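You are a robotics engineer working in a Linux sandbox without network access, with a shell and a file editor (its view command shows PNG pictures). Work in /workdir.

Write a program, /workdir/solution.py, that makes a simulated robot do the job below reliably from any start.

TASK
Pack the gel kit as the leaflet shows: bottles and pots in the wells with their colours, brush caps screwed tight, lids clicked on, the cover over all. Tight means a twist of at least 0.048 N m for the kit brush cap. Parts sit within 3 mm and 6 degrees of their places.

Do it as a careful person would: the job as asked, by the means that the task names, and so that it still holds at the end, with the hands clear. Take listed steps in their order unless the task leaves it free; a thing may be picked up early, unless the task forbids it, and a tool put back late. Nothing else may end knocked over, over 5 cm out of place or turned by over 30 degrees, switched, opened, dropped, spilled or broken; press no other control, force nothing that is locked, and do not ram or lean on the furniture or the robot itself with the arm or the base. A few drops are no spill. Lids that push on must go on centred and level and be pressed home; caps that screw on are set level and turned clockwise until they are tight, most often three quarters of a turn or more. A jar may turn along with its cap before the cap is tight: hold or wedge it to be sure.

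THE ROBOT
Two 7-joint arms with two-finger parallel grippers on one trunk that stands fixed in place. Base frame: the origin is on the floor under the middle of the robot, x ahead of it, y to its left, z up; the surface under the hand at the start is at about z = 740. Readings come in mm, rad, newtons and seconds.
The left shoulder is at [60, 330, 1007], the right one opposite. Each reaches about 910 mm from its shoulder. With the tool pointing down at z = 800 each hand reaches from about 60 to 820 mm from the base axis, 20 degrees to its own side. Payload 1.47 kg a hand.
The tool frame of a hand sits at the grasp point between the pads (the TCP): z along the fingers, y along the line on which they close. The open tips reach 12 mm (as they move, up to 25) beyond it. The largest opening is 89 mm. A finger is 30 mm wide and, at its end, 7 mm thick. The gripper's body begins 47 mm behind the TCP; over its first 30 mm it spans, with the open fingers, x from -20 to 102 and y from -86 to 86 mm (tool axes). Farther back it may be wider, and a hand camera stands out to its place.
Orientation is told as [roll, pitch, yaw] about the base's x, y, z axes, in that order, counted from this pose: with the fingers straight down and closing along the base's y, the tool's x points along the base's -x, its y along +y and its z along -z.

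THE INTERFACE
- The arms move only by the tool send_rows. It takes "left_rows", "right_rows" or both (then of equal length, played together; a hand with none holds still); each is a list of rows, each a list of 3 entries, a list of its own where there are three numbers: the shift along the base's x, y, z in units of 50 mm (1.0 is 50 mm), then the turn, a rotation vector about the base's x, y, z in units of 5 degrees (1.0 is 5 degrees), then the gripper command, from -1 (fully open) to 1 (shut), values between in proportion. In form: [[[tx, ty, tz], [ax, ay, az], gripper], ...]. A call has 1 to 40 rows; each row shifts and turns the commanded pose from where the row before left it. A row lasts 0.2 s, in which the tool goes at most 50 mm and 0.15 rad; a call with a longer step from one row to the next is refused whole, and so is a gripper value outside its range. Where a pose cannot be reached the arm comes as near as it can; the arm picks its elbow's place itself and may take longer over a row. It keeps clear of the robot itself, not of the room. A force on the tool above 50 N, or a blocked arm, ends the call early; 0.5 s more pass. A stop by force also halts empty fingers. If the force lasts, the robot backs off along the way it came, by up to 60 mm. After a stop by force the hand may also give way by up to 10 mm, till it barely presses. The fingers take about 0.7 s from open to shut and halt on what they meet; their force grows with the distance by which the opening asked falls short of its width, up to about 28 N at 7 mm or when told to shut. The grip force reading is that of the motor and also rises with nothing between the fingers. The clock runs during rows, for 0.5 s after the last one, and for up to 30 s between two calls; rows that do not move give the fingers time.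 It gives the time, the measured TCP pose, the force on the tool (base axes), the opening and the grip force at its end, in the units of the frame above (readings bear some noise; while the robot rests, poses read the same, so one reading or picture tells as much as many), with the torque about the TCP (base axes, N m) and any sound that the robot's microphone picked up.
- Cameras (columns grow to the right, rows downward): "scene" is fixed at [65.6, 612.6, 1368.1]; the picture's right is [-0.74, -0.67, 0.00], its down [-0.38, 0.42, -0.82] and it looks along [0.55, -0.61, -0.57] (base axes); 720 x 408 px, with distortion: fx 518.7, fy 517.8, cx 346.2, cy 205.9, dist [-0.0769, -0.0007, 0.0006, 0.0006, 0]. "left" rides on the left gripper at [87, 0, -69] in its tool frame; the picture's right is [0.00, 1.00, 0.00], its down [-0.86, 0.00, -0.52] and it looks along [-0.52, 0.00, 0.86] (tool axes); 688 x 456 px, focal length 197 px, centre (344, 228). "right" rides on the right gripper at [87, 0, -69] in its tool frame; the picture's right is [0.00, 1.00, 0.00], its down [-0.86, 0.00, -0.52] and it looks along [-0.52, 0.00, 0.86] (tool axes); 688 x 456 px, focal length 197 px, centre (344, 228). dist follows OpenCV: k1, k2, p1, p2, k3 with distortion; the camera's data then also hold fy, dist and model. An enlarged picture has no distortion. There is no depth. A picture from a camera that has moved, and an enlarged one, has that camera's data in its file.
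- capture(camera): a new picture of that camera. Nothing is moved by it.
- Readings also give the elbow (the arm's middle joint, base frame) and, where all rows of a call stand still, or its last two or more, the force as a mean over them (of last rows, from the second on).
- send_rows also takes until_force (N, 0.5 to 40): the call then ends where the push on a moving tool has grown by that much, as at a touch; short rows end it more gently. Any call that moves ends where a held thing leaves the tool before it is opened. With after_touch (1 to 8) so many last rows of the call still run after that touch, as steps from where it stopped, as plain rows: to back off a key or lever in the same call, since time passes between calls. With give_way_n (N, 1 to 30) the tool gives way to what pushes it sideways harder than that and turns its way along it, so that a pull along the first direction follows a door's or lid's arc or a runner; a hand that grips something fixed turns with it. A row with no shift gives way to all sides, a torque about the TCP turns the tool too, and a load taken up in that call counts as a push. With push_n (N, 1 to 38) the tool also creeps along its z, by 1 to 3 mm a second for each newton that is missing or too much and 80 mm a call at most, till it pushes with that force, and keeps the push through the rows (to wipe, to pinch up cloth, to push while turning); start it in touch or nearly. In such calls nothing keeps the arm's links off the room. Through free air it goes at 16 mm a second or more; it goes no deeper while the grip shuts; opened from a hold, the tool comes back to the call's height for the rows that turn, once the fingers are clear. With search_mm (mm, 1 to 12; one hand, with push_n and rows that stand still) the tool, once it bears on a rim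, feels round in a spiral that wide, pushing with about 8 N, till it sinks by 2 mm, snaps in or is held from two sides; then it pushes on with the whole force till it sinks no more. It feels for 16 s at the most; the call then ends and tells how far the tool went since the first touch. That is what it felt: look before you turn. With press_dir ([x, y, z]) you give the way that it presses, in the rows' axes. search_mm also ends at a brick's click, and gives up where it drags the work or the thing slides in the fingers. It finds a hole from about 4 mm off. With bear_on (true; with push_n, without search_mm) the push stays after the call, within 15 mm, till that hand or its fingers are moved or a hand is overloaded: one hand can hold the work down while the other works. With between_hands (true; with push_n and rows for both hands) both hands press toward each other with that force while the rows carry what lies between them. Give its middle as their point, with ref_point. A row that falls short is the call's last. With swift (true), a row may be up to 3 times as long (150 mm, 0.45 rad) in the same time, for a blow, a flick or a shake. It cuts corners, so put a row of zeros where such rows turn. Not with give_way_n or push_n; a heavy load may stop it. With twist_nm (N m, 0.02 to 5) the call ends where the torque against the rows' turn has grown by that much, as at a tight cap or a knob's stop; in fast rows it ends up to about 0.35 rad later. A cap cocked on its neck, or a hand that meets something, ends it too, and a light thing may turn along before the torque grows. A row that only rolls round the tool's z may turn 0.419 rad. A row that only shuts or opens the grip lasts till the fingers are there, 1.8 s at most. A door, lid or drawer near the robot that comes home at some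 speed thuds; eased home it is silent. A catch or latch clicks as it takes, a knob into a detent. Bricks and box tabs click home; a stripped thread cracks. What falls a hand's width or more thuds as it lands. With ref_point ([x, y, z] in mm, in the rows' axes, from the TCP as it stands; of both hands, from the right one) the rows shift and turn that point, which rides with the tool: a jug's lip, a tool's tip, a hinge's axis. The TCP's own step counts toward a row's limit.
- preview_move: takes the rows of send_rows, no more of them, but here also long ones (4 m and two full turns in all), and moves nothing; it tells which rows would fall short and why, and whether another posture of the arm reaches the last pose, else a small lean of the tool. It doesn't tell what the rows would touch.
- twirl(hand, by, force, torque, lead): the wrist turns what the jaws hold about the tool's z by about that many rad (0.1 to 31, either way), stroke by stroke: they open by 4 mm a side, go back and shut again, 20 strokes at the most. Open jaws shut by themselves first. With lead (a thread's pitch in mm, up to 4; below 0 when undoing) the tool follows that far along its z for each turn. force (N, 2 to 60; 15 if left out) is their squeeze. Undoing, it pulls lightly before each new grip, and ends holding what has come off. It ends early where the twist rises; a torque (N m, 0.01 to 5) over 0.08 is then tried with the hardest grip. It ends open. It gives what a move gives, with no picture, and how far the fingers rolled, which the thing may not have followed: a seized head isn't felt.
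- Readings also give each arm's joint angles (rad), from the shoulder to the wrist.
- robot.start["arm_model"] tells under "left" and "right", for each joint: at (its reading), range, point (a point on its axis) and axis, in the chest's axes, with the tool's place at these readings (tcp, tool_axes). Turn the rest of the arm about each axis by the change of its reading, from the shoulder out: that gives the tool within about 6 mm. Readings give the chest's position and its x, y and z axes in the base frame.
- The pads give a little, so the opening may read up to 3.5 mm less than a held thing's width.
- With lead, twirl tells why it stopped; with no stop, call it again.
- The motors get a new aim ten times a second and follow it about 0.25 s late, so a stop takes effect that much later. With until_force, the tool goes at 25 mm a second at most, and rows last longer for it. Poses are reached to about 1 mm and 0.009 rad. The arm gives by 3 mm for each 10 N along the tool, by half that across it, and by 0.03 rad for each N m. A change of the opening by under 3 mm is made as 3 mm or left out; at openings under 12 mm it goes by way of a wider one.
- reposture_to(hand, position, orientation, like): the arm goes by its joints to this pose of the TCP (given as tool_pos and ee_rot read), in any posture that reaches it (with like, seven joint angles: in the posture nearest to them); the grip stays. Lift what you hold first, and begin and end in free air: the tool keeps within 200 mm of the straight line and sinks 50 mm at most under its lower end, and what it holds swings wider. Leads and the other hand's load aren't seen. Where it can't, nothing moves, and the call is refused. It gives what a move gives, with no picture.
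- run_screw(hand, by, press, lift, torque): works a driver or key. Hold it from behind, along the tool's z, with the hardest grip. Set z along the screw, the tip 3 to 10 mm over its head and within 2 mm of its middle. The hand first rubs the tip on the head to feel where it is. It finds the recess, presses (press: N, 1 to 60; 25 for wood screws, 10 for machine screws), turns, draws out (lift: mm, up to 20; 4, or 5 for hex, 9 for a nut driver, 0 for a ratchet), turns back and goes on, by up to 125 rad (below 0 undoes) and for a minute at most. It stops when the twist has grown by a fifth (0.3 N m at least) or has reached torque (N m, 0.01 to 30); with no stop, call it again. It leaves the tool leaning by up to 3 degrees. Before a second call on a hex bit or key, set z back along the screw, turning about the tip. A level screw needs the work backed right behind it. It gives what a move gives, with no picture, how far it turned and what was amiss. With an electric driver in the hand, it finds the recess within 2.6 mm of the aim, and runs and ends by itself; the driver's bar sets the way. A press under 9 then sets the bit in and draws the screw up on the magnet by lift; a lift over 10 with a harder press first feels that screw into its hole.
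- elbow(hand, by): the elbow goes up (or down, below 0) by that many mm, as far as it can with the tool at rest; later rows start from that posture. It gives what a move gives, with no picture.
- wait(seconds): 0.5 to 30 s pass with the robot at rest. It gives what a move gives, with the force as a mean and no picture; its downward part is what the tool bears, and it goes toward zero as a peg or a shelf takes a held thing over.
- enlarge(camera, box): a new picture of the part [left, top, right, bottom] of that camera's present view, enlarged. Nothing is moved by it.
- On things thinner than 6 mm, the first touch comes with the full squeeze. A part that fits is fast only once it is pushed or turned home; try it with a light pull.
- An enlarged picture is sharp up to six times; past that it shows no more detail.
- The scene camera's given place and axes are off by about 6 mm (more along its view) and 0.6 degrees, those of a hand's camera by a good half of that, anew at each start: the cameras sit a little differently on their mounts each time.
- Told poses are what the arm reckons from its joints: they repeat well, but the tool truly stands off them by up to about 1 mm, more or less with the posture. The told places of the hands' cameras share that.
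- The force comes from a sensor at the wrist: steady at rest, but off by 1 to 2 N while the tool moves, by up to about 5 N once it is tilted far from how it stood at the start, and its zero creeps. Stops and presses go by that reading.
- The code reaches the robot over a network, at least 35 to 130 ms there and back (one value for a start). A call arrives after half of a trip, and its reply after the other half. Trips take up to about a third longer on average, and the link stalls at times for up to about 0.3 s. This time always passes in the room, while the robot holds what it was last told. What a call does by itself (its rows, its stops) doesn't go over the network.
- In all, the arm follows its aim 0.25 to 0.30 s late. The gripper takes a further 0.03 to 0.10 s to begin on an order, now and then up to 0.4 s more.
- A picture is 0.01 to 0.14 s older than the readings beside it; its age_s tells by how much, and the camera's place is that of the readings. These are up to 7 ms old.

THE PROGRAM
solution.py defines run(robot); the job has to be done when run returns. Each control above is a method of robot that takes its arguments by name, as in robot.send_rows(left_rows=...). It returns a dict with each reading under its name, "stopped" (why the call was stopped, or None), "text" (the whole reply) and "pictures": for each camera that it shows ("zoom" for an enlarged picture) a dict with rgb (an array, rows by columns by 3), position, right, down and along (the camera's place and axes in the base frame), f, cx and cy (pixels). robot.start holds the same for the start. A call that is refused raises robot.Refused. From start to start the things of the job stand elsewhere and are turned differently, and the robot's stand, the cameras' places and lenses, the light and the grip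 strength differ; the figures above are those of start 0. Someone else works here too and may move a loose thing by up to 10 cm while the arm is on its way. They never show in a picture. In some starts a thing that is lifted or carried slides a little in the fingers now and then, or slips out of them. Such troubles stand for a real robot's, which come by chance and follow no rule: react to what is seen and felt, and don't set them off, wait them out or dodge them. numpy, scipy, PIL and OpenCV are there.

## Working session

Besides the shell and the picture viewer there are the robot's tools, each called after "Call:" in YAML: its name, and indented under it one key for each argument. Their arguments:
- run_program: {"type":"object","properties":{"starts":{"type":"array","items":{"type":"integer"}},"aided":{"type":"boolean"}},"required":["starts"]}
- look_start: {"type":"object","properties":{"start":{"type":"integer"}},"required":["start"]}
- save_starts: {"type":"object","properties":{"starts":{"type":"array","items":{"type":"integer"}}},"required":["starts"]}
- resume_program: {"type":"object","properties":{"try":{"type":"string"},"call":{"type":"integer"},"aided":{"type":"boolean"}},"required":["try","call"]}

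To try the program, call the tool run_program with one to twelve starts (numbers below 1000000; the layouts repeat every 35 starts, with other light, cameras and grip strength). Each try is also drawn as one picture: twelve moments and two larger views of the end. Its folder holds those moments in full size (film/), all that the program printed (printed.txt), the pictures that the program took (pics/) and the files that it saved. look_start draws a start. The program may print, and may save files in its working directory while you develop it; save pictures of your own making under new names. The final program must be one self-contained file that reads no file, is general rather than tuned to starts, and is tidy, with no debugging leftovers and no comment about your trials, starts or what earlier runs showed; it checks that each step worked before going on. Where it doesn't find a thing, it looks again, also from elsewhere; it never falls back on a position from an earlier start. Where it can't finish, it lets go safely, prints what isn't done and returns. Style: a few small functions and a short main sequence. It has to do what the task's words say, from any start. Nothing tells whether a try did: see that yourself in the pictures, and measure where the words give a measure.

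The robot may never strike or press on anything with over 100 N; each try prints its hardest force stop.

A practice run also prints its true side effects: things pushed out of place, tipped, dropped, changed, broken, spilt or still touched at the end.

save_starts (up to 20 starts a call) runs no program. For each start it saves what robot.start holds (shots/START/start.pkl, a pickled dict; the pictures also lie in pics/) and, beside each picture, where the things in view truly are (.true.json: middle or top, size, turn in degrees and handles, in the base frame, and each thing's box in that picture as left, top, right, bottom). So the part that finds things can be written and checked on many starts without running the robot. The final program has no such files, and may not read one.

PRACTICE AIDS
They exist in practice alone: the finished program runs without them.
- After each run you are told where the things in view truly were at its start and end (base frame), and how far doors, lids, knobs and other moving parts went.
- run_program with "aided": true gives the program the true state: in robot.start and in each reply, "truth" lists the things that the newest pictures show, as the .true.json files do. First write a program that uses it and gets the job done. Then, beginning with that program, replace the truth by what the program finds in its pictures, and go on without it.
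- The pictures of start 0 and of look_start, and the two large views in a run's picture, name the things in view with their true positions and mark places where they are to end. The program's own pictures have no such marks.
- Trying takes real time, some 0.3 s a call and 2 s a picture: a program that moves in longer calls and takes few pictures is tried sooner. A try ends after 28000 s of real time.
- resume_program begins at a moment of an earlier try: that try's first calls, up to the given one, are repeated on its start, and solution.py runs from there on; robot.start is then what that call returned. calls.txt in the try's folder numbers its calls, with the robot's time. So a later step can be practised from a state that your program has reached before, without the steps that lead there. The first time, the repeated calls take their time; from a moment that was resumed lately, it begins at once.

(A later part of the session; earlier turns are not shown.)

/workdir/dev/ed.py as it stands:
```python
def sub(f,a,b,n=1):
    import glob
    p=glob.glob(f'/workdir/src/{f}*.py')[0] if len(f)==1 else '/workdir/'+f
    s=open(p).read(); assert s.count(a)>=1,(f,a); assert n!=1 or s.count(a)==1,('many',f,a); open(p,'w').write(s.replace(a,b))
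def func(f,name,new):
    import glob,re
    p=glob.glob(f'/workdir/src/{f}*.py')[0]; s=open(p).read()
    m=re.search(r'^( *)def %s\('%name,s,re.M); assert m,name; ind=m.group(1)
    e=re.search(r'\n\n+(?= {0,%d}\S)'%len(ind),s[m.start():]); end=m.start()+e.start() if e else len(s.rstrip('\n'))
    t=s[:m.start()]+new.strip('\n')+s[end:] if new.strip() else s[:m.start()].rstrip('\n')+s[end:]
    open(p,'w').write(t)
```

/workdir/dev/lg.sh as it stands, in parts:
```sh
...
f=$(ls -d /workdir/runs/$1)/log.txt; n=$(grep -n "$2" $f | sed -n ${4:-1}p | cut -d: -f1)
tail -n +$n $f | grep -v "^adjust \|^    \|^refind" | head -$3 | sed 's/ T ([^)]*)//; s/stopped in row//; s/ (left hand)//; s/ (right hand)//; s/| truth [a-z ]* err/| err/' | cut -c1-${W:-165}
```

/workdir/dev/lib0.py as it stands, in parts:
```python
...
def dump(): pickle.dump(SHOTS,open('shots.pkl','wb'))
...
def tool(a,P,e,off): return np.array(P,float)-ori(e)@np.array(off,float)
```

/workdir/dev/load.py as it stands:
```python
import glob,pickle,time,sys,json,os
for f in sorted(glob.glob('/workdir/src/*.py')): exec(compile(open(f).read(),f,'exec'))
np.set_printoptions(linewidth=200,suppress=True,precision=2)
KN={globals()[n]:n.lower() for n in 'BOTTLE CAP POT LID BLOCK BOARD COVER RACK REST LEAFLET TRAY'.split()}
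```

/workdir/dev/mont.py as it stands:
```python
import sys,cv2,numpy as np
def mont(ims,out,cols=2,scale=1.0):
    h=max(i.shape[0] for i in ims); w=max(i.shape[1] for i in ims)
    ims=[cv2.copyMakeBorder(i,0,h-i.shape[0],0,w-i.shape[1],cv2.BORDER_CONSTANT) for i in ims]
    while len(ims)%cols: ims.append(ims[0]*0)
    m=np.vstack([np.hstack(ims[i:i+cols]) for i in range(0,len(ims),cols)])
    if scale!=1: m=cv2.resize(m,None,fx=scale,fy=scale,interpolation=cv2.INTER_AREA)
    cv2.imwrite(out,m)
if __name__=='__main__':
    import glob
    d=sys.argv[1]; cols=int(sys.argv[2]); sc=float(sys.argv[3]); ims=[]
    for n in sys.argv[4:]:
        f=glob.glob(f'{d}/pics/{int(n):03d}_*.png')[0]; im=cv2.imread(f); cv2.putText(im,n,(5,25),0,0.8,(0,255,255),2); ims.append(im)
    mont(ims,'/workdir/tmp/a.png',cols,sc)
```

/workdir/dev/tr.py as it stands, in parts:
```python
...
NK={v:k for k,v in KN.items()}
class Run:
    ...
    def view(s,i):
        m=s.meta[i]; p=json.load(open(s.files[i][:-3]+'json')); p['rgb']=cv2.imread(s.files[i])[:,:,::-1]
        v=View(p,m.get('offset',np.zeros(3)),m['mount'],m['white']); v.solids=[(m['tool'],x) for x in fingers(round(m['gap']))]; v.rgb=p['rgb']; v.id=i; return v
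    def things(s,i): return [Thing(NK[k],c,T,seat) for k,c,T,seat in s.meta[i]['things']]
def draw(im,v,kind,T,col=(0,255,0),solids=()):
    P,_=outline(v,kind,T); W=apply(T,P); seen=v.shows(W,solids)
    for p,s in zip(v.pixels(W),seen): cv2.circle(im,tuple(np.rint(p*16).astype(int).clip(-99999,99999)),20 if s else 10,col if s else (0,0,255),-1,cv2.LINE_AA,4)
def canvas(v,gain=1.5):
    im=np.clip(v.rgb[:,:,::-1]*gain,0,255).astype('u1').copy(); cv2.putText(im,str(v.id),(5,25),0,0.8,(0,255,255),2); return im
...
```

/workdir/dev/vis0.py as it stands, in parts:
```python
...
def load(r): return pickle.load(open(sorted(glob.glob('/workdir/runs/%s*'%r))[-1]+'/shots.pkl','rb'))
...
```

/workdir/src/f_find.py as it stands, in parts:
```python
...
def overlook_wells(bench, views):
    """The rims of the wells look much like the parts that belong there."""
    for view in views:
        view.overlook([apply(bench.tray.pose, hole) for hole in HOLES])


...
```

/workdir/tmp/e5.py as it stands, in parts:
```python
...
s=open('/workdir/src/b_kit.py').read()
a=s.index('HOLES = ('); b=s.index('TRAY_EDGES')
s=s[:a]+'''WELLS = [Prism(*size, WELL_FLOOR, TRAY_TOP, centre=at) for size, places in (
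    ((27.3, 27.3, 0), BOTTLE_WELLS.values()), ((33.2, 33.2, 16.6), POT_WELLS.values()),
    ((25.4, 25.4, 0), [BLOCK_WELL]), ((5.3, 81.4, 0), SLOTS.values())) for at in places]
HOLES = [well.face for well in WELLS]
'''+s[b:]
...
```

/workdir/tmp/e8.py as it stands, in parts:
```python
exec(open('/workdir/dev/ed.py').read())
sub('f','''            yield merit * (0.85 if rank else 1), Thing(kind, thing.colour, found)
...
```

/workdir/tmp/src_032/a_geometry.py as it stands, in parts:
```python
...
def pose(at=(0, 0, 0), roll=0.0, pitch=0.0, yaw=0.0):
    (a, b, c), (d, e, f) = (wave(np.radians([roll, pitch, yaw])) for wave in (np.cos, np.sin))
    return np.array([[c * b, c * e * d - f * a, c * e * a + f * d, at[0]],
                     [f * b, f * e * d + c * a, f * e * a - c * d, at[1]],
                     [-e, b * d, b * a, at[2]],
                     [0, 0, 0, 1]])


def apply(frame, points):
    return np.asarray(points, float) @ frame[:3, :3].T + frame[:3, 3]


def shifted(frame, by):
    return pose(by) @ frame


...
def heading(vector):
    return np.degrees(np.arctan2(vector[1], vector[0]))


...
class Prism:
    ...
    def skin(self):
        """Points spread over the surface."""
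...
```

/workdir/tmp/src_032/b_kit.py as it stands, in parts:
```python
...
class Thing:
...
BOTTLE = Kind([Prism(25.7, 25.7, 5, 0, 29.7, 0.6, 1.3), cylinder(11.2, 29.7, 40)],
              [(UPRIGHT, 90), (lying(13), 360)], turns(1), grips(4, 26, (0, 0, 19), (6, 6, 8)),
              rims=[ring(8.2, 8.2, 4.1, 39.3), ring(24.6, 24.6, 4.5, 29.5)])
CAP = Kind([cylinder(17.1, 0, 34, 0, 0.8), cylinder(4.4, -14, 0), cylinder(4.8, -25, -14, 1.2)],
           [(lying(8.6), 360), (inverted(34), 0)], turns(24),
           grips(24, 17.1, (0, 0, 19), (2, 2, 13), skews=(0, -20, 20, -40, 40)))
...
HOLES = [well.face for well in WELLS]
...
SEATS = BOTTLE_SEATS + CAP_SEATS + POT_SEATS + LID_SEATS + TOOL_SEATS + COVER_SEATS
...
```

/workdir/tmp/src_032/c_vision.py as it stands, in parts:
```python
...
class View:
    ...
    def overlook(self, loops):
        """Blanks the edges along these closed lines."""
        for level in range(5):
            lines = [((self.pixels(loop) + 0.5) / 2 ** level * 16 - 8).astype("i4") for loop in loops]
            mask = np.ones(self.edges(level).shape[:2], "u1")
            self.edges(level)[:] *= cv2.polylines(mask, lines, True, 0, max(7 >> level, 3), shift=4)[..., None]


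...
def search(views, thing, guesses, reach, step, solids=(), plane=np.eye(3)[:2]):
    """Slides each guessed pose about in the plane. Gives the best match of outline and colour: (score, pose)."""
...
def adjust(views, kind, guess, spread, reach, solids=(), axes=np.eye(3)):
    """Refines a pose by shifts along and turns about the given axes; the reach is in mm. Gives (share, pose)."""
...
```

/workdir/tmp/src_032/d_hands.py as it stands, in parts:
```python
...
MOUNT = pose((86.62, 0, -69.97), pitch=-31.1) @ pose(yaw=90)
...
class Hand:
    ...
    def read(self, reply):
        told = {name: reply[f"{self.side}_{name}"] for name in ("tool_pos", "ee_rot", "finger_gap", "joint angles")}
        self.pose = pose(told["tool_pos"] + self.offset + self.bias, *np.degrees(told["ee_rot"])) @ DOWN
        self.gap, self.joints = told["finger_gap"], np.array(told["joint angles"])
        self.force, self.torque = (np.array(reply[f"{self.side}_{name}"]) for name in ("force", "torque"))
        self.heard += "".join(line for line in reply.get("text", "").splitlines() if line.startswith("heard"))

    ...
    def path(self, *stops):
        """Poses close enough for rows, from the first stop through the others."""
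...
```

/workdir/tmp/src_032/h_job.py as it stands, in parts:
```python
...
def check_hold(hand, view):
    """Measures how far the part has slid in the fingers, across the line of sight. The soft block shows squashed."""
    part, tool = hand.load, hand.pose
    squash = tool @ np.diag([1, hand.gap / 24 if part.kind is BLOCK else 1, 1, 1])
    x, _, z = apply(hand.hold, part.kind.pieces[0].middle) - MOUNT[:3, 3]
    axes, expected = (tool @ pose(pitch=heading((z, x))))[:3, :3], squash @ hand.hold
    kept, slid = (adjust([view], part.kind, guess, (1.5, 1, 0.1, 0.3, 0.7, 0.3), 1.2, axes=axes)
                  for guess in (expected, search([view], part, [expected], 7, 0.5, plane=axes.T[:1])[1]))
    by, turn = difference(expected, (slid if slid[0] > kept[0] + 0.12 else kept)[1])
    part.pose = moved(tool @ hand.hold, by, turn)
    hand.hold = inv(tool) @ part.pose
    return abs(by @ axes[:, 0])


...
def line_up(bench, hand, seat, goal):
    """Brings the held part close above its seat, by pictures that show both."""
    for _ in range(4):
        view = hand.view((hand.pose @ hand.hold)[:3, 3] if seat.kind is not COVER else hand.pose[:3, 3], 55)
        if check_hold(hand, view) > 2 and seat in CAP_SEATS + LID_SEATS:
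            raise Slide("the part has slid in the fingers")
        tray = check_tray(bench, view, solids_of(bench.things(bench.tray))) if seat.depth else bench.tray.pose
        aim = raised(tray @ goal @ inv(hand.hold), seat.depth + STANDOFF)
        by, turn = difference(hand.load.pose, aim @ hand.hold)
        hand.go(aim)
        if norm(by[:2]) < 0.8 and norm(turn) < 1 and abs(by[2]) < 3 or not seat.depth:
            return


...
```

```bash
cd /workdir; cat runs/032_start31/printed.txt runs/032_start29/printed.txt; grep -n -B12 -A3 "!! travel" runs/032_start29/log.txt | grep -v "adjust\|refind" | cut -c1-330 | head -30
```

```text
purple bottle: the part slipped out of the fingers
purple bottle: the part slipped out of the fingers
purple bottle: a part is not where it was seen
cap on the teal bottle: the part does not go in
cap on the teal bottle: the part does not go in
left emery board: the part slipped out of the fingers
cover: the part slipped out of the fingers
The kit is packed.
clock 2320 wall 2347 cpu 183 calls 1549
red bottle: the fingers did not close on the part
cap on the teal bottle: the arm can't get there
buffing block: the part slipped out of the fingers
The kit is packed.
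clock 1384 wall 1454 cpu 99 calls 899
657-  #441 t741 r 26 (298.8 -449.3 1020.3) (-0.4 20.2 179.4) F (-0.5 -1.0 0.9) T (0.150 -0.030 0.050) gap 26.0 q (-37 80 9)
658-  #443 t745 l 18 (444.4 134.3 826.0) (0.2 -30.1 90.7) F (0.4 0.4 0.3) T (-0.060 0.060 0.020) gap 25.6 q (-53 84 -17)
659-  #444 t747 l 1 (444.5 134.6 826.1) (0.1 -30.0 90.7) F (0.2 0.3 0.4) T (-0.050 0.030 0.010) gap 28.8 q (-53 84 -17)
660-  #445 view l (444.07 134.87 826.26) (-0.0 -30.1 90.8) bend 0.90 slack 217
662-confirm white cap (443.6 165.7 748.6) y-89.7 t90.0 | truth kit brush cap err (-0.3 1.2 0.7) yaw -180.0 tilt 90
663-  #446 t748 l 1 (444.6 134.3 827.3) (0.1 -30.0 90.2) F (0.3 0.2 0.2) T (-0.030 0.040 0.010) gap 28.8 q (-53 84 -17)
664-  #447 t751 l 14 u (444.5 135.0 773.0) (0.2 -30.1 90.2) F (0.4 0.2 0.2) T (-0.030 0.060 0.020) gap 28.8 q (-58 80 -13)
665-  #448 t752 l 1 (444.4 135.1 772.8) (0.2 -30.1 90.1) F (0.1 0.4 0.0) T (-0.040 0.010 0.000) gap 16.8 q (-58 80 -13)
666-  #449 t753 l 2 (444.4 134.9 828.1) (0.0 -29.9 90.2) F (0.4 0.6 0.0) T (-0.060 0.050 0.020) gap 16.8 q (-53 84 -17)
667-put 
668-  #450 preview left left hand would fall short: row 22 (row 22: joint 1 at its end (1 is at the shoulder); short by 4.0 mm and 0.017 rad; another posture of the arm reaches the last pose)
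669:!! travel: the arm can't get there
670-!! put: the arm can't get there
671-set_down 
672-put 
--
1204-pick 
1205-  #788 t1236 r 24 (534.6 -371.0 837.2) (-0.3 0.0 134.9) F (-0.3 -0.8 1.6) T (0.120 -0.070 0.000) gap 12.8 q (3 43 37)
1206-  #789 t1237 r 1 (534.3 -370.8 836.9) (-0.2 0.0 135.0) F (-0.3 -1.1 1.6) T (0.140 -0.060 0.010) gap 36.0 q (3 43 37)
1207-  #790 view r (534.49 -371.07 837.05) (-0.3 0.1 135.0) bend 0.67 slack 242
1209-confirm peach block (532.5 -371.8 767.3) y54.8 t0.0 | truth buffing block err (-0.5 0.2 -0.7) yaw -126.0 tilt 0
1210-  #791 t1238 r 2 (532.4 -371.5 838.4) (0.2 0.2 144.7) F (-0.3 -0.7 1.3) T (0.100 -0.060 0.010) gap 36.0 q (2 43 29)
1211-  #792 t1242 r 14 u (532.7 -371.3 783.7) (0.2 0.2 144.6) F (-0.4 -0.8 1.7) T (0.100 -0.080 0.010) gap 36.0 q (4 34 27)
1212-  #793 t1243 r 1 (532.7 -371.3 783.9) (0.2 0.2 144.6) F (-0.5 -0.7 2.2) T (0.090 -0.070 0.010) gap 19.2 q (4 34 27)
1213-  #794 t1244 r 2 (532.3 -371.7 838.6) (0.2 0.2 144.6) F (-0.4 -0.8 1.1) T (0.100 -0.070 0.000) gap 19.2 q (2 43 29)
1214-put 
1215-  #796 t1247 r 15 (616.1 -145.3 893.1) (0.1 -0.3 177.1) F (-0.1 -1.0 1.6) T (0.130 -0.060 0.010) gap 16.4 q (-1 60 22) heard: thud stopped in row 12 (right hand): the held thing left the tool; the commanded pose is now the measured one
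1216:!! travel: the part slipped out of the fingers
1217-!! put: the part slipped out of the fingers
1218-set_down 
```

```bash
cd /workdir; grep -n "!! insert" runs/032_start31/log.txt; n=$(grep -n "!! insert" runs/032_start31/log.txt | head -1 | cut -d: -f1); awk -v n=$n 'NR<=n && /^deliver ====/{s=NR} {a[NR]=$0} END{for(i=s;i<=n;i++) print a[i]}' runs/032_start31/log.txt | grep -v "^adjust\|^refind" | sed 's/ T ([^)]*)//' | cut -c1-170 | head -70
```

```text
1082:!! insert: the part does not go in
1352:!! insert: the part does not go in
deliver ==== cap on the teal bottle t1002 call 640
plan_for white cap 19.7 right grasp (868.2 -368.1 770.1) (-0 55 230) open 73 hold (-1.1 0.0 36.0) -> cap on the teal bottle 9.1s
pick 
  #641 t1016 l 23 (300.3 450.4 1020.0) (0.1 19.9 -179.6) F (0.9 -0.6 0.8) gap 28.4 q (6 65 -32)
  #643 t1022 r 25 (867.3 -367.8 825.9) (0.0 55.0 -130.3) F (-0.9 -0.2 0.1) gap 25.6 q (-55 51 -61)
  #644 t1024 r 1 (867.2 -367.6 825.1) (0.0 54.9 -130.3) F (-0.7 0.1 0.4) gap 73.1 q (-55 51 -60)
  #645 view r (867.67 -367.46 825.69) (0.0 54.8 229.6) bend 0.80 slack 14
confirm white cap (874.4 -341.5 748.6) y-90.6 t90.0 | truth kit brush cap err (0.4 0.0 -0.3) yaw -1.0 tilt 90
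  #646 t1024 r 1 (868.1 -368.0 824.1) (0.0 54.9 -130.4) F (-0.8 0.0 0.1) gap 73.1 q (-54 51 -61)
  #647 t1028 r 14 u (867.5 -367.9 770.1) (0.0 54.9 -130.4) F (-0.4 0.0 0.6) gap 73.1 q (-53 50 -67)
  #648 t1029 r 1 (867.7 -368.4 771.1) (-0.2 55.4 -130.6) F (-1.1 -0.1 2.6) gap 17.3 q (-53 50 -67)
  #649 t1031 r 2 (867.7 -368.7 824.6) (-0.2 55.4 -130.6) F (-0.6 0.1 0.5) gap 17.3 q (-54 51 -61)
put 
  #651 t1037 r 27 (676.4 -42.8 864.9) (0.2 -35.2 104.8) F (-0.4 -0.4 -0.2) gap 17.3 q (-47 73 112)
  #652 view r (676.79 -42.49 864.74) (0.2 -35.1 104.7) bend 0.93 slack 51
check_hold (-1.31 0.20 35.73) at (671.0 -21.6 836.3) y104.8 t0.2 | truth kit brush cap err (1.0 0.2 10.8) yaw -96.0 tilt 2
check_tray (631.0 50.3 739.9) y-0.0 t0.0
  #653 t1038 r 1 (676.3 -42.8 852.2) (0.2 -35.1 104.7) F (-0.5 -0.6 0.2) gap 17.3 q (-47 72 112)
  #654 view r (676.84 -42.61 852.62) (0.2 -35.1 104.7) bend 0.92 slack 52
check_hold (-1.31 0.14 35.74) at (671.1 -21.8 824.1) y104.8 t0.1 | truth kit brush cap err (1.0 0.1 10.6) yaw -96.0 tilt 2
check_tray (630.9 50.1 740.1) y0.0 t0.0
  #655 t1039 r 1 (676.4 -42.9 852.6) (0.2 -35.1 104.8) F (-0.2 -0.4 0.0) gap 17.3 q (-47 72 112)
insert 
  #656 t1044 r 40 u (676.7 -43.2 825.5) (0.1 -35.1 105.3) F (-0.4 -0.4 1.0) gap 17.3 q (-48 70 110) stopped in row 25 (right hand): touch
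  #657 t1045 r 1 (676.2 -43.1 825.5) (-0.3 -35.0 105.4) F (0.5 -1.6 2.3) gap 17.3 q (-48 70 111)
  #658 t1046 r 1 (676.3 -43.1 825.5) (-0.2 -35.1 105.4) F (0.0 -1.3 2.8) gap 17.3 q (-48 70 111)
  #659 t1047 r 1 (676.4 -43.1 825.4) (-0.2 -35.2 105.4) F (-0.5 -1.6 4.2) gap 17.3 q (-48 70 110)
sink gap 10.8 calls 4
  #660 t1048 r 2 (676.4 -42.2 830.5) (0.3 -35.0 104.4) F (1.4 -0.1 0.1) gap 17.3 q (-48 70 111)
  #661 t1050 r 22 u (676.0 -42.0 825.5) (0.2 -34.9 104.5) F (0.0 -0.9 0.9) gap 16.9 q (-48 69 111) stopped in row 6 (right hand): touch
  #662 t1051 r 1 (675.8 -42.1 825.4) (0.1 -35.0 104.5) F (0.8 -1.0 1.8) gap 16.9 q (-48 69 111)
  #663 t1052 r 1 (675.7 -42.5 825.3) (-0.1 -35.2 104.6) F (1.5 0.9 2.0) gap 16.9 q (-48 69 111)
  #664 t1052 r 1 (675.7 -42.5 825.2) (-0.1 -35.2 104.6) F (0.7 -0.6 4.1) gap 16.9 q (-48 69 111)
  #665 t1053 r 1 (675.9 -42.5 825.4) (-0.1 -35.2 104.6) F (0.2 -0.9 5.6) gap 16.9 q (-48 69 111)
sink gap 10.8 calls 5
  #666 t1054 r 2 (676.2 -43.6 828.8) (0.7 -35.0 104.6) F (0.6 0.8 -0.5) gap 16.9 q (-48 71 111)
  #667 t1056 r 21 u (676.2 -43.9 825.7) (0.8 -35.0 104.6) F (-0.5 -0.2 1.2) gap 16.9 q (-48 71 111) stopped in row 5 (right hand): touch
  #668 t1057 r 1 (676.1 -44.2 825.6) (0.7 -35.2 104.7) F (0.2 1.4 1.9) gap 16.9 q (-48 70 111)
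  #669 t1058 r 1 (676.2 -44.3 825.5) (0.8 -35.2 104.6) F (-0.6 0.2 4.8) gap 16.9 q (-48 70 111)
sink gap 10.9 calls 3
  #670 t1059 r 2 (675.1 -43.9 830.3) (0.2 -34.7 104.8) F (0.8 -0.6 -0.3) gap 16.9 q (-48 70 111)
  #671 t1060 r 22 u (675.1 -42.9 825.7) (0.3 -34.7 104.8) F (-0.2 -0.9 0.8) gap 16.9 q (-48 70 111) stopped in row 6 (right hand): touch
  #672 t1061 r 1 (674.9 -42.9 825.6) (0.2 -34.7 104.8) F (0.2 -1.3 2.1) gap 16.9 q (-48 69 111)
  #673 t1062 r 1 (674.8 -43.2 825.5) (0.0 -34.9 105.0) F (0.7 -0.3 3.9) gap 16.9 q (-48 69 111)
sink gap 10.9 calls 3
  #674 t1064 r 2 (677.0 -42.6 830.8) (0.7 -34.8 104.7) F (-2.1 -0.5 -0.6) gap 16.9 q (-47 71 111)
  #675 t1066 r 22 u (677.0 -42.7 825.6) (0.7 -34.9 104.7) F (-2.9 -0.4 0.2) gap 16.9 q (-47 70 111) stopped in row 7 (right hand): touch
  #676 t1067 r 1 (677.0 -42.7 825.6) (0.7 -34.9 104.7) F (-3.2 -0.8 1.0) gap 16.9 q (-47 70 111)
  #677 t1068 r 1 (677.1 -42.7 825.6) (0.7 -34.9 104.7) F (-3.4 -0.8 1.1) gap 16.9 q (-47 70 111)
  #678 t1068 r 1 (677.2 -42.8 825.5) (0.7 -35.0 104.7) F (-3.9 -1.1 2.5) gap 16.9 q (-47 70 110)
  #679 t1069 r 1 (677.1 -42.8 825.5) (0.5 -35.0 104.7) F (-3.4 -1.9 3.5) gap 16.9 q (-47 70 111)
sink gap 10.9 calls 5
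  #680 t1070 r 2 (676.5 -42.4 830.2) (0.0 -34.8 104.9) F (-0.6 -2.7 0.1) gap 16.9 q (-48 70 111)
  #681 t1072 r 22 u (675.3 -41.1 825.8) (0.0 -35.1 105.0) F (-0.4 -1.0 0.4) gap 16.9 q (-48 69 111) stopped in row 5 (right hand): touch
  #682 t1073 r 1 (675.6 -40.9 825.8) (0.2 -35.1 104.9) F (-2.5 -2.7 2.4) gap 16.9 q (-48 70 111)
  #683 t1074 r 1 (675.5 -41.1 825.7) (0.1 -35.2 105.0) F (-1.4 -1.4 2.5) gap 16.9 q (-48 69 111)
  #684 t1074 r 1 (675.3 -41.2 825.6) (-0.1 -35.3 105.0) F (-0.2 -1.2 3.8) gap 16.9 q (-48 69 111)
  #685 t1075 r 1 (675.5 -41.1 825.6) (0.1 -35.2 104.9) F (-1.5 -3.0 5.5) gap 16.9 q (-48 69 111)
sink gap 11.0 calls 5
  #686 t1076 r 2 (676.1 -43.3 829.1) (0.1 -35.3 105.0) F (-0.8 1.3 -0.6) gap 16.9 q (-47 70 111)
  #687 t1078 r 21 u (676.6 -43.8 827.9) (0.2 -35.2 104.8) F (-1.0 0.1 -0.6) gap 16.9 q (-47 70 111) stopped in row 4 (right hand): touch
  #688 t1078 r 1 (675.9 -43.8 827.4) (0.0 -34.7 104.9) F (-0.3 1.3 0.0) gap 16.9 q (-47 69 111)
  #689 t1079 r 1 (676.4 -44.0 827.1) (0.2 -34.9 104.8) F (-1.6 0.8 -0.2) gap 16.9 q (-47 70 111)
  #690 t1081 r 1 (676.0 -44.2 826.1) (-0.1 -35.0 104.9) F (-0.6 0.7 -0.1) gap 16.9 q (-47 69 111)
  #691 t1082 r 1 (676.1 -44.1 825.7) (0.0 -34.9 104.9) F (-1.0 -0.4 1.7) gap 16.9 q (-47 69 111)
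  #692 t1083 r 1 (675.8 -44.5 825.2) (-0.2 -35.2 105.0) F (-0.2 0.9 3.1) gap 16.9 q (-47 69 111)
  #693 t1083 r 1 (675.8 -44.5 825.2) (-0.2 -35.2 105.0) F (-0.2 0.6 3.7) gap 16.9 q (-47 69 111)
sink gap 10.6 calls 7
  #694 t1084 r 2 (675.1 -42.9 829.7) (0.3 -34.6 104.7) F (0.4 -0.4 -0.3) gap 16.9 q (-47 70 111)
  #695 t1086 r 21 u (675.3 -42.8 825.7) (0.4 -34.7 104.7) F (0.0 -0.6 0.8) gap 16.9 q (-47 69 111) stopped in row 6 (right hand): touch
```

```bash
cd /workdir; sed -n 1083,1352p runs/032_start31/log.txt | grep -E "^(deliver|plan_for|check_hold|confirm|sink|!!|set_down|put)" | cut -c1-170 | awk '/^sink/{s=s" "$3; next} {if(s) print "sinks"s; s=""; print}' | head -40;  sed -n 1353,1600p runs/032_start31/log.txt | grep -E "^(deliver|plan_for|check_hold|confirm|sink|!!|set_down|put)" | cut -c1-170 | awk '/^sink/{s=s" "$3; next} {if(s) print "sinks"s; s=""; print}' | head -24; python dev/tr.py 032_start31 2 0.7 645 652
```

```text
!! put: the part does not go in
set_down 
put 
!! put: the part can't be put there as it is held
put 
!! put: the part can't be put there as it is held
put 
!! put: the part can't be put there as it is held
put 
!! put: the part can't be put there as it is held
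put 
check_hold (-0.91 0.14 36.15) at (452.4 -189.3 764.2) y120.0 t90.5 | truth kit brush cap err (-3.9 7.6 1.3) yaw -153.0 tilt 91
sinks 0.6
!! confirm: a part is not where it was seen
!! put: a part is not where it was seen
!! deliver: the part does not go in
deliver ==== cap on the teal bottle t1292 call 841
plan_for white cap 8.3 right grasp (443.4 -174.8 777.0) (5 -35 296) open 29 hold (-9.6 -0.0 35.3) -> cap on the teal bottle 0.1s
confirm white cap (458.4 -198.5 753.7) y119.6 t90.1 | truth kit brush cap err (0.1 0.4 0.8) yaw -151.0 tilt 90
put 
check_hold (-9.60 0.08 35.25) at (671.1 -22.6 835.8) y59.7 t0.3 | truth kit brush cap err (1.0 -0.7 0.3) yaw -137.0 tilt 1
check_hold (-9.60 0.00 35.25) at (670.9 -24.0 824.5) y59.7 t0.3 | truth kit brush cap err (0.8 -1.0 0.0) yaw -137.0 tilt 1
sinks 15.1 15.2 15.2 15.2 15.3 15.2 14.9 15.4 15.2 15.3 15.0 15.2 15.4 15.2 15.3 15.1 15.2 15.1 15.4 15.2 15.2
!! insert: the part does not go in
!! put: the part does not go in
set_down 
put 
check_hold (-9.70 -0.00 35.15) at (425.5 -149.3 764.3) y0.1 t90.2 | truth kit brush cap err (-0.0 -0.2 0.4) yaw 89.0 tilt 90
sinks 2.2
confirm white cap (421.1 -149.4 748.6) y2.3 t90.0 | truth kit brush cap err (-5.4 -0.2 -4.3) yaw 90.0 tilt 90
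!! deliver: the part does not go in
deliver ==== cap on the teal bottle t1513 call 1013
plan_for white cap 8.0 right grasp (451.6 -148.2 772.5) (0 -30 182) open 29 hold (-14.5 -0.0 35.9) -> cap on the teal bottle 0.1s
confirm white cap (421.4 -149.6 748.6) y1.6 t90.0 | truth kit brush cap err (-5.1 -0.4 -4.3) yaw 90.0 tilt 90
put 
check_hold (-14.31 -0.01 36.02) at (672.0 -23.3 836.5) y0.2 t0.3 | truth kit brush cap err (6.0 -0.2 -5.0) yaw 164.0 tilt 1
check_hold (-14.29 0.09 36.05) at (669.9 -22.8 824.1) y-0.4 t0.3 | truth kit brush cap err (5.8 -0.8 -5.4) yaw 164.0 tilt 1
sinks 8.2 8.3 7.9 8.3 8.2 8.3 8.1 8.2 7.8 8.0 8.2 7.9 7.9 8.0 8.2 8.1 -5.9
deliver ==== gold pot t1735 call 1155
plan_for gold pot 4.0 left grasp (548.7 -108.9 783.0) (-0 -0 135) open 44 hold (-0.0 -0.0 43.0) -> gold pot 0.6s
```

View /workdir/tmp/a.png

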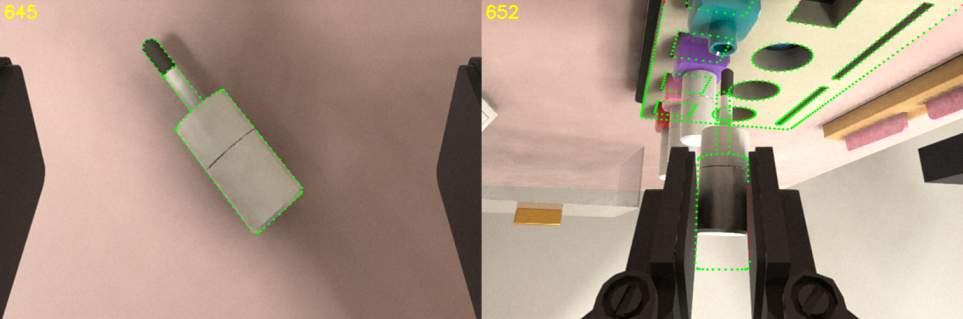

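```bash
cd /workdir; awk 'NR>1083 && NR<1560' runs/032_start31/log.txt | grep -E "view|^check_hold|^confirm|^inspect|^deliver" | cut -c1-150 | awk '/view/{v=$1; next} {print v, $0}' | head -20
```

```text
#768 check_hold (-0.91 0.14 36.15) at (452.4 -189.3 764.2) y120.0 t90.5 | truth kit brush cap err (-3.9 7.6 1.3) yaw -153.0 tilt 91
#834 inspect [830, 834] white cap from (457.7 -200.3 748.6) y117.5 t90.0: 0.20 (458.7 -198.4 753.7) y119.5 t90.1 | truth kit brush cap err (0.5 0.5 0.8) ya
#841 inspect [837, 841] peach block from (485.4 -44.8 752.0) y78.6 t90.0: 0.47 (485.8 -44.5 752.0) y78.7 t90.0 | truth buffing block err (0.8 -0.5 0.0) yaw
#841 deliver ==== cap on the teal bottle t1292 call 841
#846 confirm white cap (458.4 -198.5 753.7) y119.6 t90.1 | truth kit brush cap err (0.1 0.4 0.8) yaw -151.0 tilt 90
#853 check_hold (-9.60 0.08 35.25) at (671.1 -22.6 835.8) y59.7 t0.3 | truth kit brush cap err (1.0 -0.7 0.3) yaw -137.0 tilt 1
#855 check_hold (-9.60 0.00 35.25) at (670.9 -24.0 824.5) y59.7 t0.3 | truth kit brush cap err (0.8 -1.0 0.0) yaw -137.0 tilt 1
#964 check_hold (-9.70 -0.00 35.15) at (425.5 -149.3 764.3) y0.1 t90.2 | truth kit brush cap err (-0.0 -0.2 0.4) yaw 89.0 tilt 90
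#973 confirm white cap (421.1 -149.4 748.6) y2.3 t90.0 | truth kit brush cap err (-5.4 -0.2 -4.3) yaw 90.0 tilt 90
#1013 deliver ==== cap on the teal bottle t1513 call 1013
#1017 confirm white cap (421.4 -149.6 748.6) y1.6 t90.0 | truth kit brush cap err (-5.1 -0.4 -4.3) yaw 90.0 tilt 90
#1024 check_hold (-14.31 -0.01 36.02) at (672.0 -23.3 836.5) y0.2 t0.3 | truth kit brush cap err (6.0 -0.2 -5.0) yaw 164.0 tilt 1
#1026 check_hold (-14.29 0.09 36.05) at (669.9 -22.8 824.1) y-0.4 t0.3 | truth kit brush cap err (5.8 -0.8 -5.4) yaw 164.0 tilt 1
```

```bash
cd /workdir; python dev/tr.py 032_start31 3 0.62 768 846 855 964 973 1026
```

```text
(no output)
```

View /workdir/tmp/a.png

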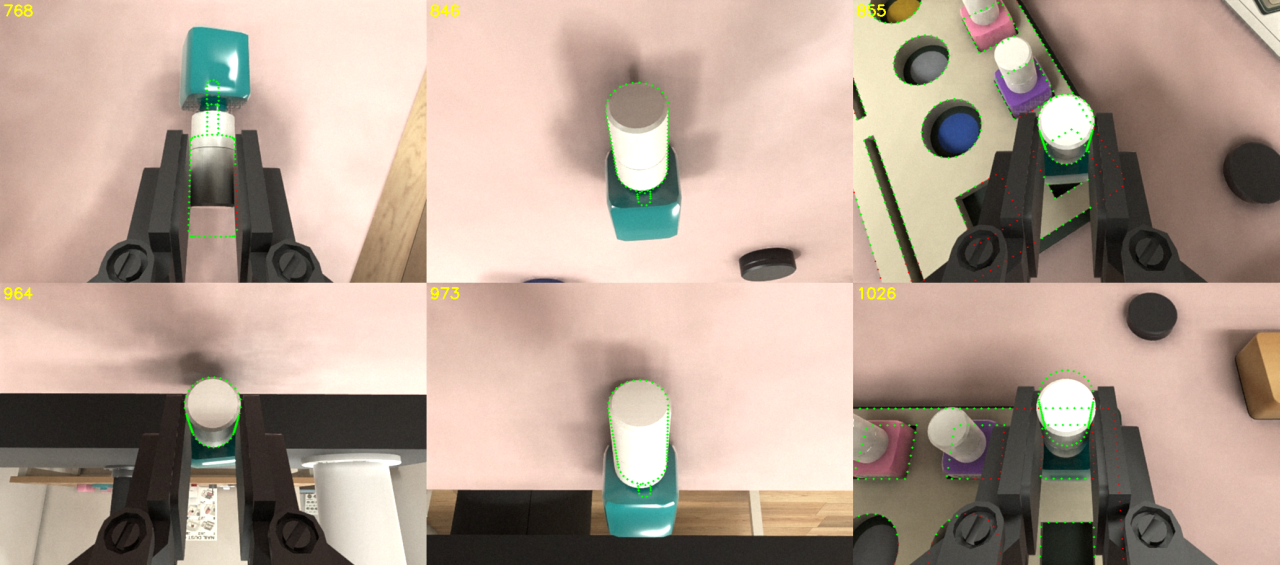

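```bash
cd /workdir; cat > dev/hd.py <<'EOF'
# offline check_hold over logged views: hd.py 'RUNGLOB' kind...
import sys
args=sys.argv[1:]; sys.argv=['x']
exec(open('/workdir/dev/tr.py').read())
class H: pass
TN=dict(bottle='bottle',cap='cap',pot='glitter pot',lid='pot lid',block='block',board='board',cover='cover')
rows=[]
for d in sorted(glob.glob('/workdir/runs/'+args[0])):
    try: r=Run(os.path.basename(d))
    except Exception: continue
    for i,m in sorted(r.meta.items()):
        if m['load'] not in args[1:] or not m['truth']: continue
        kind=NK[m['load']]; T=m['tool']@m['hold']
        th=min([t for t in r.things(i) if t.kind is kind],key=lambda t:0)
        ev=[e for e in r.events if e['views']==[i] and e['kind']==m['load']]
        if not ev: continue
        mid=lambda T: apply(T,(kind.skin.min(0)+kind.skin.max(0))/2)
        c=[t for t in m['truth'] if TN[m['load']] in t['name']]
        if not c: continue
        t=min(c,key=lambda t:norm(mid(T)-t['centre']))
        if norm(mid(T)-t['centre'])>25: continue
        col=t['name'].split()[0] if m['load'] in('bottle','pot') else [s.colour for s in SEATS if s.kind is kind][0]
        h=H(); h.pose,h.hold,h.gap=m['tool'],m['hold'],m['gap']; h.load=Thing(kind,col,T)
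        v=r.view(i)
        try: s=check_hold(h,v)
        except Setback: s=99
        R_=m['tool'][:3,:3]; e0=(t['centre']-mid(T))@R_; e1=(t['centre']-mid(h.load.pose))@R_
        sh=adjust([v],kind,h.load.pose,[1e-3]*6,0.1)[0]
        rows.append((os.path.basename(d),i,m['load'],s,e0,e1,sh))
pickle.dump(rows,open('/workdir/tmp/hd.pkl','wb'))
print(len(rows))
for x in rows:
    if norm(x[5])>3.2 or (x[3]>2 and norm(x[4])<2) or x[6]<0.4: print(x[0],x[1],x[2],'slide %.1f'%x[3],'true',x[4].round(1),'left',x[5].round(1),'share %.2f'%x[6])
for k in args[1:]: print(k,np.percentile([x[6] for x in rows if x[2]==k] or [0],[0,1,5,25,50]))
EOF
time python dev/hd.py '03[02]*' cap lid bottle pot block board cover
```

```text
521
030_start20 394 pot slide 0.1 true [-2.1  0.6  2.6] left [-2.1  0.6  2.6] share 0.54
030_start20 396 pot slide 0.1 true [-1.8  0.6  2.5] left [-1.8  1.   2.5] share 0.65
030_start20 623 board slide 5.4 true [ 0.4  1.5 -0.3] left [-3.7  1.8 -3.8] share 0.91
030_start20 625 board slide 0.7 true [-3.5  1.6 -2.8] left [-4.1  1.7 -3.3] share 0.85
030_start23 810 block slide 0.0 true [ 0.  -0.9  0.2] left [-0.  -1.3  0.2] share 0.39
030_start24 293 cap slide 0.5 true [ 3.  -0.1 -0.1] left [ 3.3 -0.2  0.2] share 0.89
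030_start24 582 lid slide 0.0 true [3.3 1.1 0.1] left [3.3 1.1 0.1] share 0.91
030_start24 668 block slide 0.3 true [ 3.  -0.4  0.1] left [ 3.2 -0.4  0.3] share 0.27
030_start24 672 block slide 0.0 true [ 3.7 -0.9 -0.2] left [ 3.7 -1.  -0.2] share 0.58
032_start29 855 block slide 0.2 true [ 0.2 -0.   0.5] left [ 0.1 -0.   0.4] share 0.39
032_start30 637 board slide 5.0 true [0.9 0.7 0.8] left [-2.9  1.  -2.5] share 0.70
032_start30 639 board slide 0.3 true [-3.2  0.6 -2.7] left [-2.9  0.7 -2.5] share 0.57
032_start30 641 board slide 0.2 true [-3.   0.3 -2.3] left [-3.2  0.6 -2.4] share 0.69
032_start30 741 block slide 0.1 true [ 0.8 -0.1  3.5] left [ 0.9 -0.1  3.5] share 0.39
032_start30 743 block slide 0.3 true [ 0.  -0.5  4.1] left [-0.2 -0.5  3.8] share 0.43
032_start31 133 bottle slide 2.1 true [-0.3  0.3  4.1] left [-2.   0.2  2.7] share 0.51
032_start31 302 bottle slide 0.5 true [ 5.1  0.5 10.2] left [4.8 0.4 9.8] share 0.54
032_start31 652 cap slide 0.3 true [6.  1.2 8.6] left [6.2 1.  8.8] share 0.44
032_start31 654 cap slide 0.0 true [6.  1.  8.8] left [6.  1.  8.8] share 0.51
032_start31 768 cap slide 0.6 true [4.2 0.4 8.1] left [3.8 0.4 7.7] share 0.57
032_start31 1024 cap slide 0.2 true [ 1.5 -0.2 -7.5] left [ 1.3 -0.2 -7.6] share 0.56
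032_start31 1026 cap slide 0.0 true [ 1.8 -0.6 -7.7] left [ 1.8 -0.7 -7.7] share 0.55
032_start34 688 block slide 0.2 true [-0.8 -1.3  0.7] left [-1.  -1.4  0.6] share 0.35
cap [0.44 0.52 0.63 0.77 0.87]
lid [0.74 0.74 0.75 0.89 0.95]
bottle [0.51 0.56 0.66 0.71 0.75]
pot [0.53 0.54 0.59 0.7  0.75]
block [0.27 0.29 0.37 0.45 0.53]
board [0.44 0.45 0.5  0.69 0.83]
cover [0.85 0.85 0.87 0.92 0.96]
real	1m0.240s
user	0m54.742s
sys	0m4.383s
```

```bash
cd /workdir; python dev/tr.py 030_start20 2 0.7 623 625;  cp tmp/a.png tmp/b1.png; python dev/tr.py 032_start30 2 0.7 637 641; python -c "
import cv2,numpy as np
cv2.imwrite('tmp/a.png',np.vstack([cv2.imread('tmp/b1.png'),cv2.imread('tmp/a.png')]))"; grep -A28 "#637 view" runs/032_start30/log.txt | grep -E "adjust|sink|check_hold" | cut -c1-150
```

```text
adjust board 0.56 moved (0.20 0.03 -0.02) (0.1 -0.0 -0.0)
adjust board 0.71 moved (-0.21 0.01 0.00) (-0.1 0.0 0.2)
check_hold SLID (3.95 -0.52 33.36) at (482.1 -93.1 783.5) y0.1 t90.0 | truth mini emery board err (-0.9 2.9 -2.5) yaw -90.0 tilt 0
adjust tray 0.94 moved (0.02 0.18 -0.09) (-0.0 0.0 0.0)
adjust board 0.58 moved (-0.06 -0.27 0.22) (-0.1 0.1 0.2)
adjust board 0.55 moved (-0.07 0.20 -0.15) (-0.0 0.1 0.2)
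check_hold (3.68 -0.58 33.14) at (482.4 -98.1 786.5) y0.3 t90.0 | truth mini emery board err (-0.6 2.9 -2.5) yaw -90.0 tilt 0
adjust tray 0.97 moved (0.10 0.04 -0.15) (-0.0 0.0 0.0)
adjust board 0.68 moved (-0.27 0.16 -0.13) (0.0 -0.0 0.4)
adjust board 0.73 moved (-0.21 -0.09 0.08) (0.0 0.0 0.4)
check_hold (3.84 -0.85 33.26) at (482.5 -96.8 786.6) y0.2 t90.0 | truth mini emery board err (-0.5 3.2 -2.4) yaw -91.0 tilt 0
adjust tray 0.98 moved (-0.28 -0.21 -0.16) (-0.0 0.0 0.0)
sink gap 10.1 calls 4
```

View /workdir/tmp/a.png

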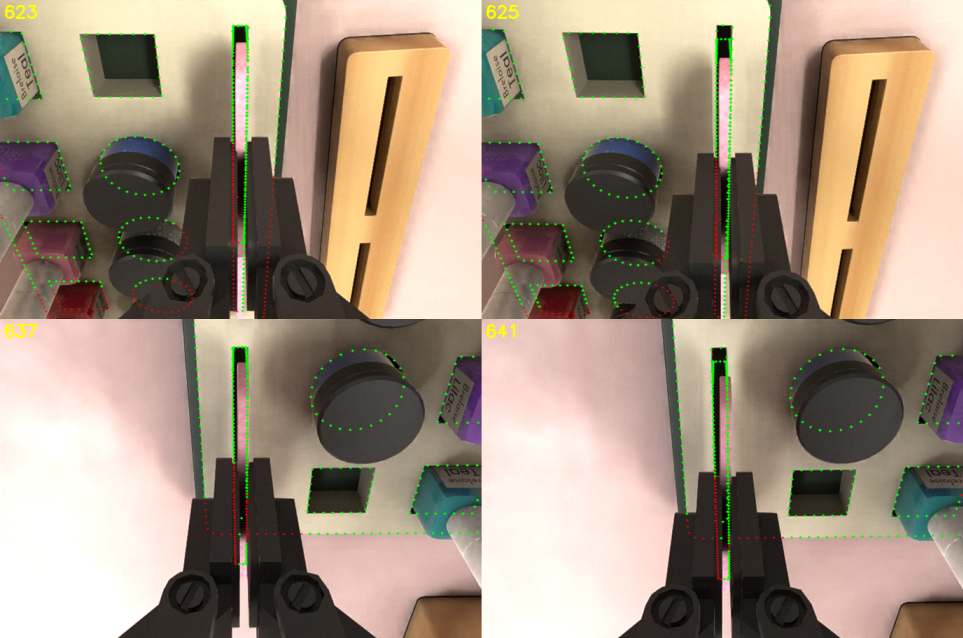

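```bash
cd /workdir; python - <<'EOF'
exec(open('dev/ed.py').read())
sub('h',"search([view], part, [expected], 7, 0.5, plane=axes.T[:1])","search([view], part, [expected], 14, 0.5, plane=axes.T[:1])")
sub('h',"""        if check_hold(hand, view) > 2 and""","""        overlook_wells(bench, [view])
        if check_hold(hand, view) > 2 and""")
sub('dev/hd.py',"        try: s=check_hold","        v.overlook([apply(r.things(i)[0].pose,hole) for hole in HOLES])\n        try: s=check_hold")
EOF
time python dev/hd.py '03[02]*' cap lid bottle pot block board cover
```

```text
521
030_start20 394 pot slide 0.1 true [-2.1  0.6  2.6] left [-2.1  0.6  2.6] share 0.54
030_start20 396 pot slide 0.1 true [-1.8  0.6  2.5] left [-1.8  1.   2.5] share 0.65
030_start20 625 board slide 0.7 true [-3.5  1.6 -2.8] left [-4.1  1.7 -3.3] share 0.85
030_start23 810 block slide 0.0 true [ 0.  -0.9  0.2] left [-0.  -1.3  0.2] share 0.39
030_start24 293 cap slide 0.5 true [ 3.  -0.1 -0.1] left [ 3.3 -0.2  0.2] share 0.89
030_start24 582 lid slide 0.0 true [3.3 1.1 0.1] left [3.3 1.1 0.1] share 0.91
030_start24 668 block slide 0.3 true [ 3.  -0.4  0.1] left [ 3.2 -0.4  0.3] share 0.27
030_start24 672 block slide 0.0 true [ 3.7 -0.9 -0.2] left [ 3.7 -1.  -0.2] share 0.58
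032_start29 855 block slide 0.2 true [ 0.2 -0.   0.5] left [ 0.1 -0.   0.4] share 0.39
032_start30 641 board slide 0.2 true [-3.   0.3 -2.3] left [-3.2  0.6 -2.4] share 0.69
032_start30 741 block slide 0.1 true [ 0.8 -0.1  3.5] left [ 0.9 -0.1  3.5] share 0.39
032_start30 743 block slide 0.3 true [ 0.  -0.5  4.1] left [-0.2 -0.5  3.8] share 0.43
032_start31 133 bottle slide 2.1 true [-0.3  0.3  4.1] left [-2.   0.2  2.7] share 0.51
032_start31 302 bottle slide 0.5 true [ 5.1  0.5 10.2] left [4.8 0.4 9.8] share 0.54
032_start31 652 cap slide 0.3 true [6.  1.2 8.6] left [6.2 1.  8.8] share 0.44
032_start31 654 cap slide 0.0 true [6.  1.  8.8] left [6.  1.  8.8] share 0.51
032_start31 768 cap slide 0.6 true [4.2 0.4 8.1] left [3.8 0.4 7.7] share 0.57
032_start31 1024 cap slide 0.2 true [ 1.5 -0.2 -7.5] left [ 1.3 -0.2 -7.6] share 0.56
032_start31 1026 cap slide 0.0 true [ 1.8 -0.6 -7.7] left [ 1.8 -0.7 -7.7] share 0.55
032_start34 688 block slide 0.2 true [-0.8 -1.3  0.7] left [-1.  -1.4  0.6] share 0.35
cap [0.44 0.52 0.62 0.76 0.86]
lid [0.74 0.74 0.75 0.89 0.95]
bottle [0.51 0.56 0.66 0.71 0.75]
pot [0.53 0.54 0.57 0.7  0.75]
block [0.27 0.29 0.37 0.45 0.53]
board [0.44 0.45 0.5  0.68 0.82]
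cover [0.85 0.85 0.87 0.92 0.96]
real	1m21.908s
user	1m16.559s
sys	0m4.132s
```

```bash
cd /workdir; cat > tmp/q.py <<'EOF'
import sys
sys.argv=['x']
exec(open('/workdir/dev/tr.py').read())
r=Run('032_start31'); ims=[]
for i,kind,col in((652,CAP,'white'),(768,CAP,'white'),(302,BOTTLE,'purple'),(133,BOTTLE,'red')):
    m=r.meta[i]; v=r.view(i); tool=m['tool']; part=Thing(kind,col,tool@m['hold'])
    x,_,z=apply(m['hold'],kind.pieces[0].middle)-MOUNT[:3,3]; axes=(tool@pose(pitch=heading((z,x))))[:3,:3]
    print(i,[(d,round(search([v],part,[shifted(part.pose,axes[:,0]*d)],0.4,0.5,plane=axes.T[:1])[0],3),round(adjust([v],kind,shifted(part.pose,axes[:,0]*d),(1.5,1,.1,.3,.7,.3),1.2,axes=axes)[0],2)) for d in range(-14,15,2)])
    im=canvas(v); draw(im,v,kind,part.pose); g=search([v],part,[part.pose],14,.5,plane=axes.T[:1])[1]; draw(im,v,kind,g,(255,0,0)); ims.append(im)
mont(ims,'/workdir/tmp/a.png',2,0.8)
EOF
python tmp/q.py | sed 's/np.float64//g'
```

```text
652 [(-14, (0.138), (0.43)), (-12, (0.143), (0.46)), (-10, (0.14), (0.45)), (-8, (0.133), (0.5)), (-6, (0.126), (0.46)), (-4, (0.12), (0.51)), (-2, (0.08), (0.41)), (0, (0.064), (0.43)), (2, (0.061), (0.43)), (4, (0.059), (0.39)), (6, (0.059), (0.41)), (8, (0.046), (0.49)), (10, (0.066), (0.52)), (12, (0.074), (0.48)), (14, (0.072), (0.42))]
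768 [(-14, (0.048), (0.54)), (-12, (0.05), (0.57)), (-10, (0.052), (0.57)), (-8, (0.061), (0.57)), (-6, (0.068), (0.58)), (-4, (0.081), (0.61)), (-2, (0.072), (0.49)), (0, (0.087), (0.58)), (2, (0.081), (0.51)), (4, (0.117), (0.53)), (6, (0.113), (0.5)), (8, (0.125), (0.46)), (10, (0.158), (0.53)), (12, (0.148), (0.52)), (14, (0.143), (0.56))]
302 [(-14, (0.042), (0.36)), (-12, (0.044), (0.32)), (-10, (0.04), (0.25)), (-8, (0.062), (0.41)), (-6, (0.106), (0.48)), (-4, (0.122), (0.46)), (-2, (0.126), (0.44)), (0, (0.198), (0.54)), (2, (0.175), (0.54)), (4, (0.126), (0.43)), (6, (0.112), (0.37)), (8, (0.112), (0.28)), (10, (0.083), (0.36)), (12, (0.105), (0.31)), (14, (0.106), (0.31))]
133 [(-14, (0.024), (0.22)), (-12, (0.028), (0.24)), (-10, (0.027), (0.3)), (-8, (0.034), (0.27)), (-6, (0.039), (0.33)), (-4, (0.044), (0.28)), (-2, (0.048), (0.33)), (0, (0.045), (0.28)), (2, (0.075), (0.47)), (4, (0.057), (0.48)), (6, (0.046), (0.45)), (8, (0.043), (0.47)), (10, (0.059), (0.42)), (12, (0.036), (0.33)), (14, (0.023), (0.3))]
```

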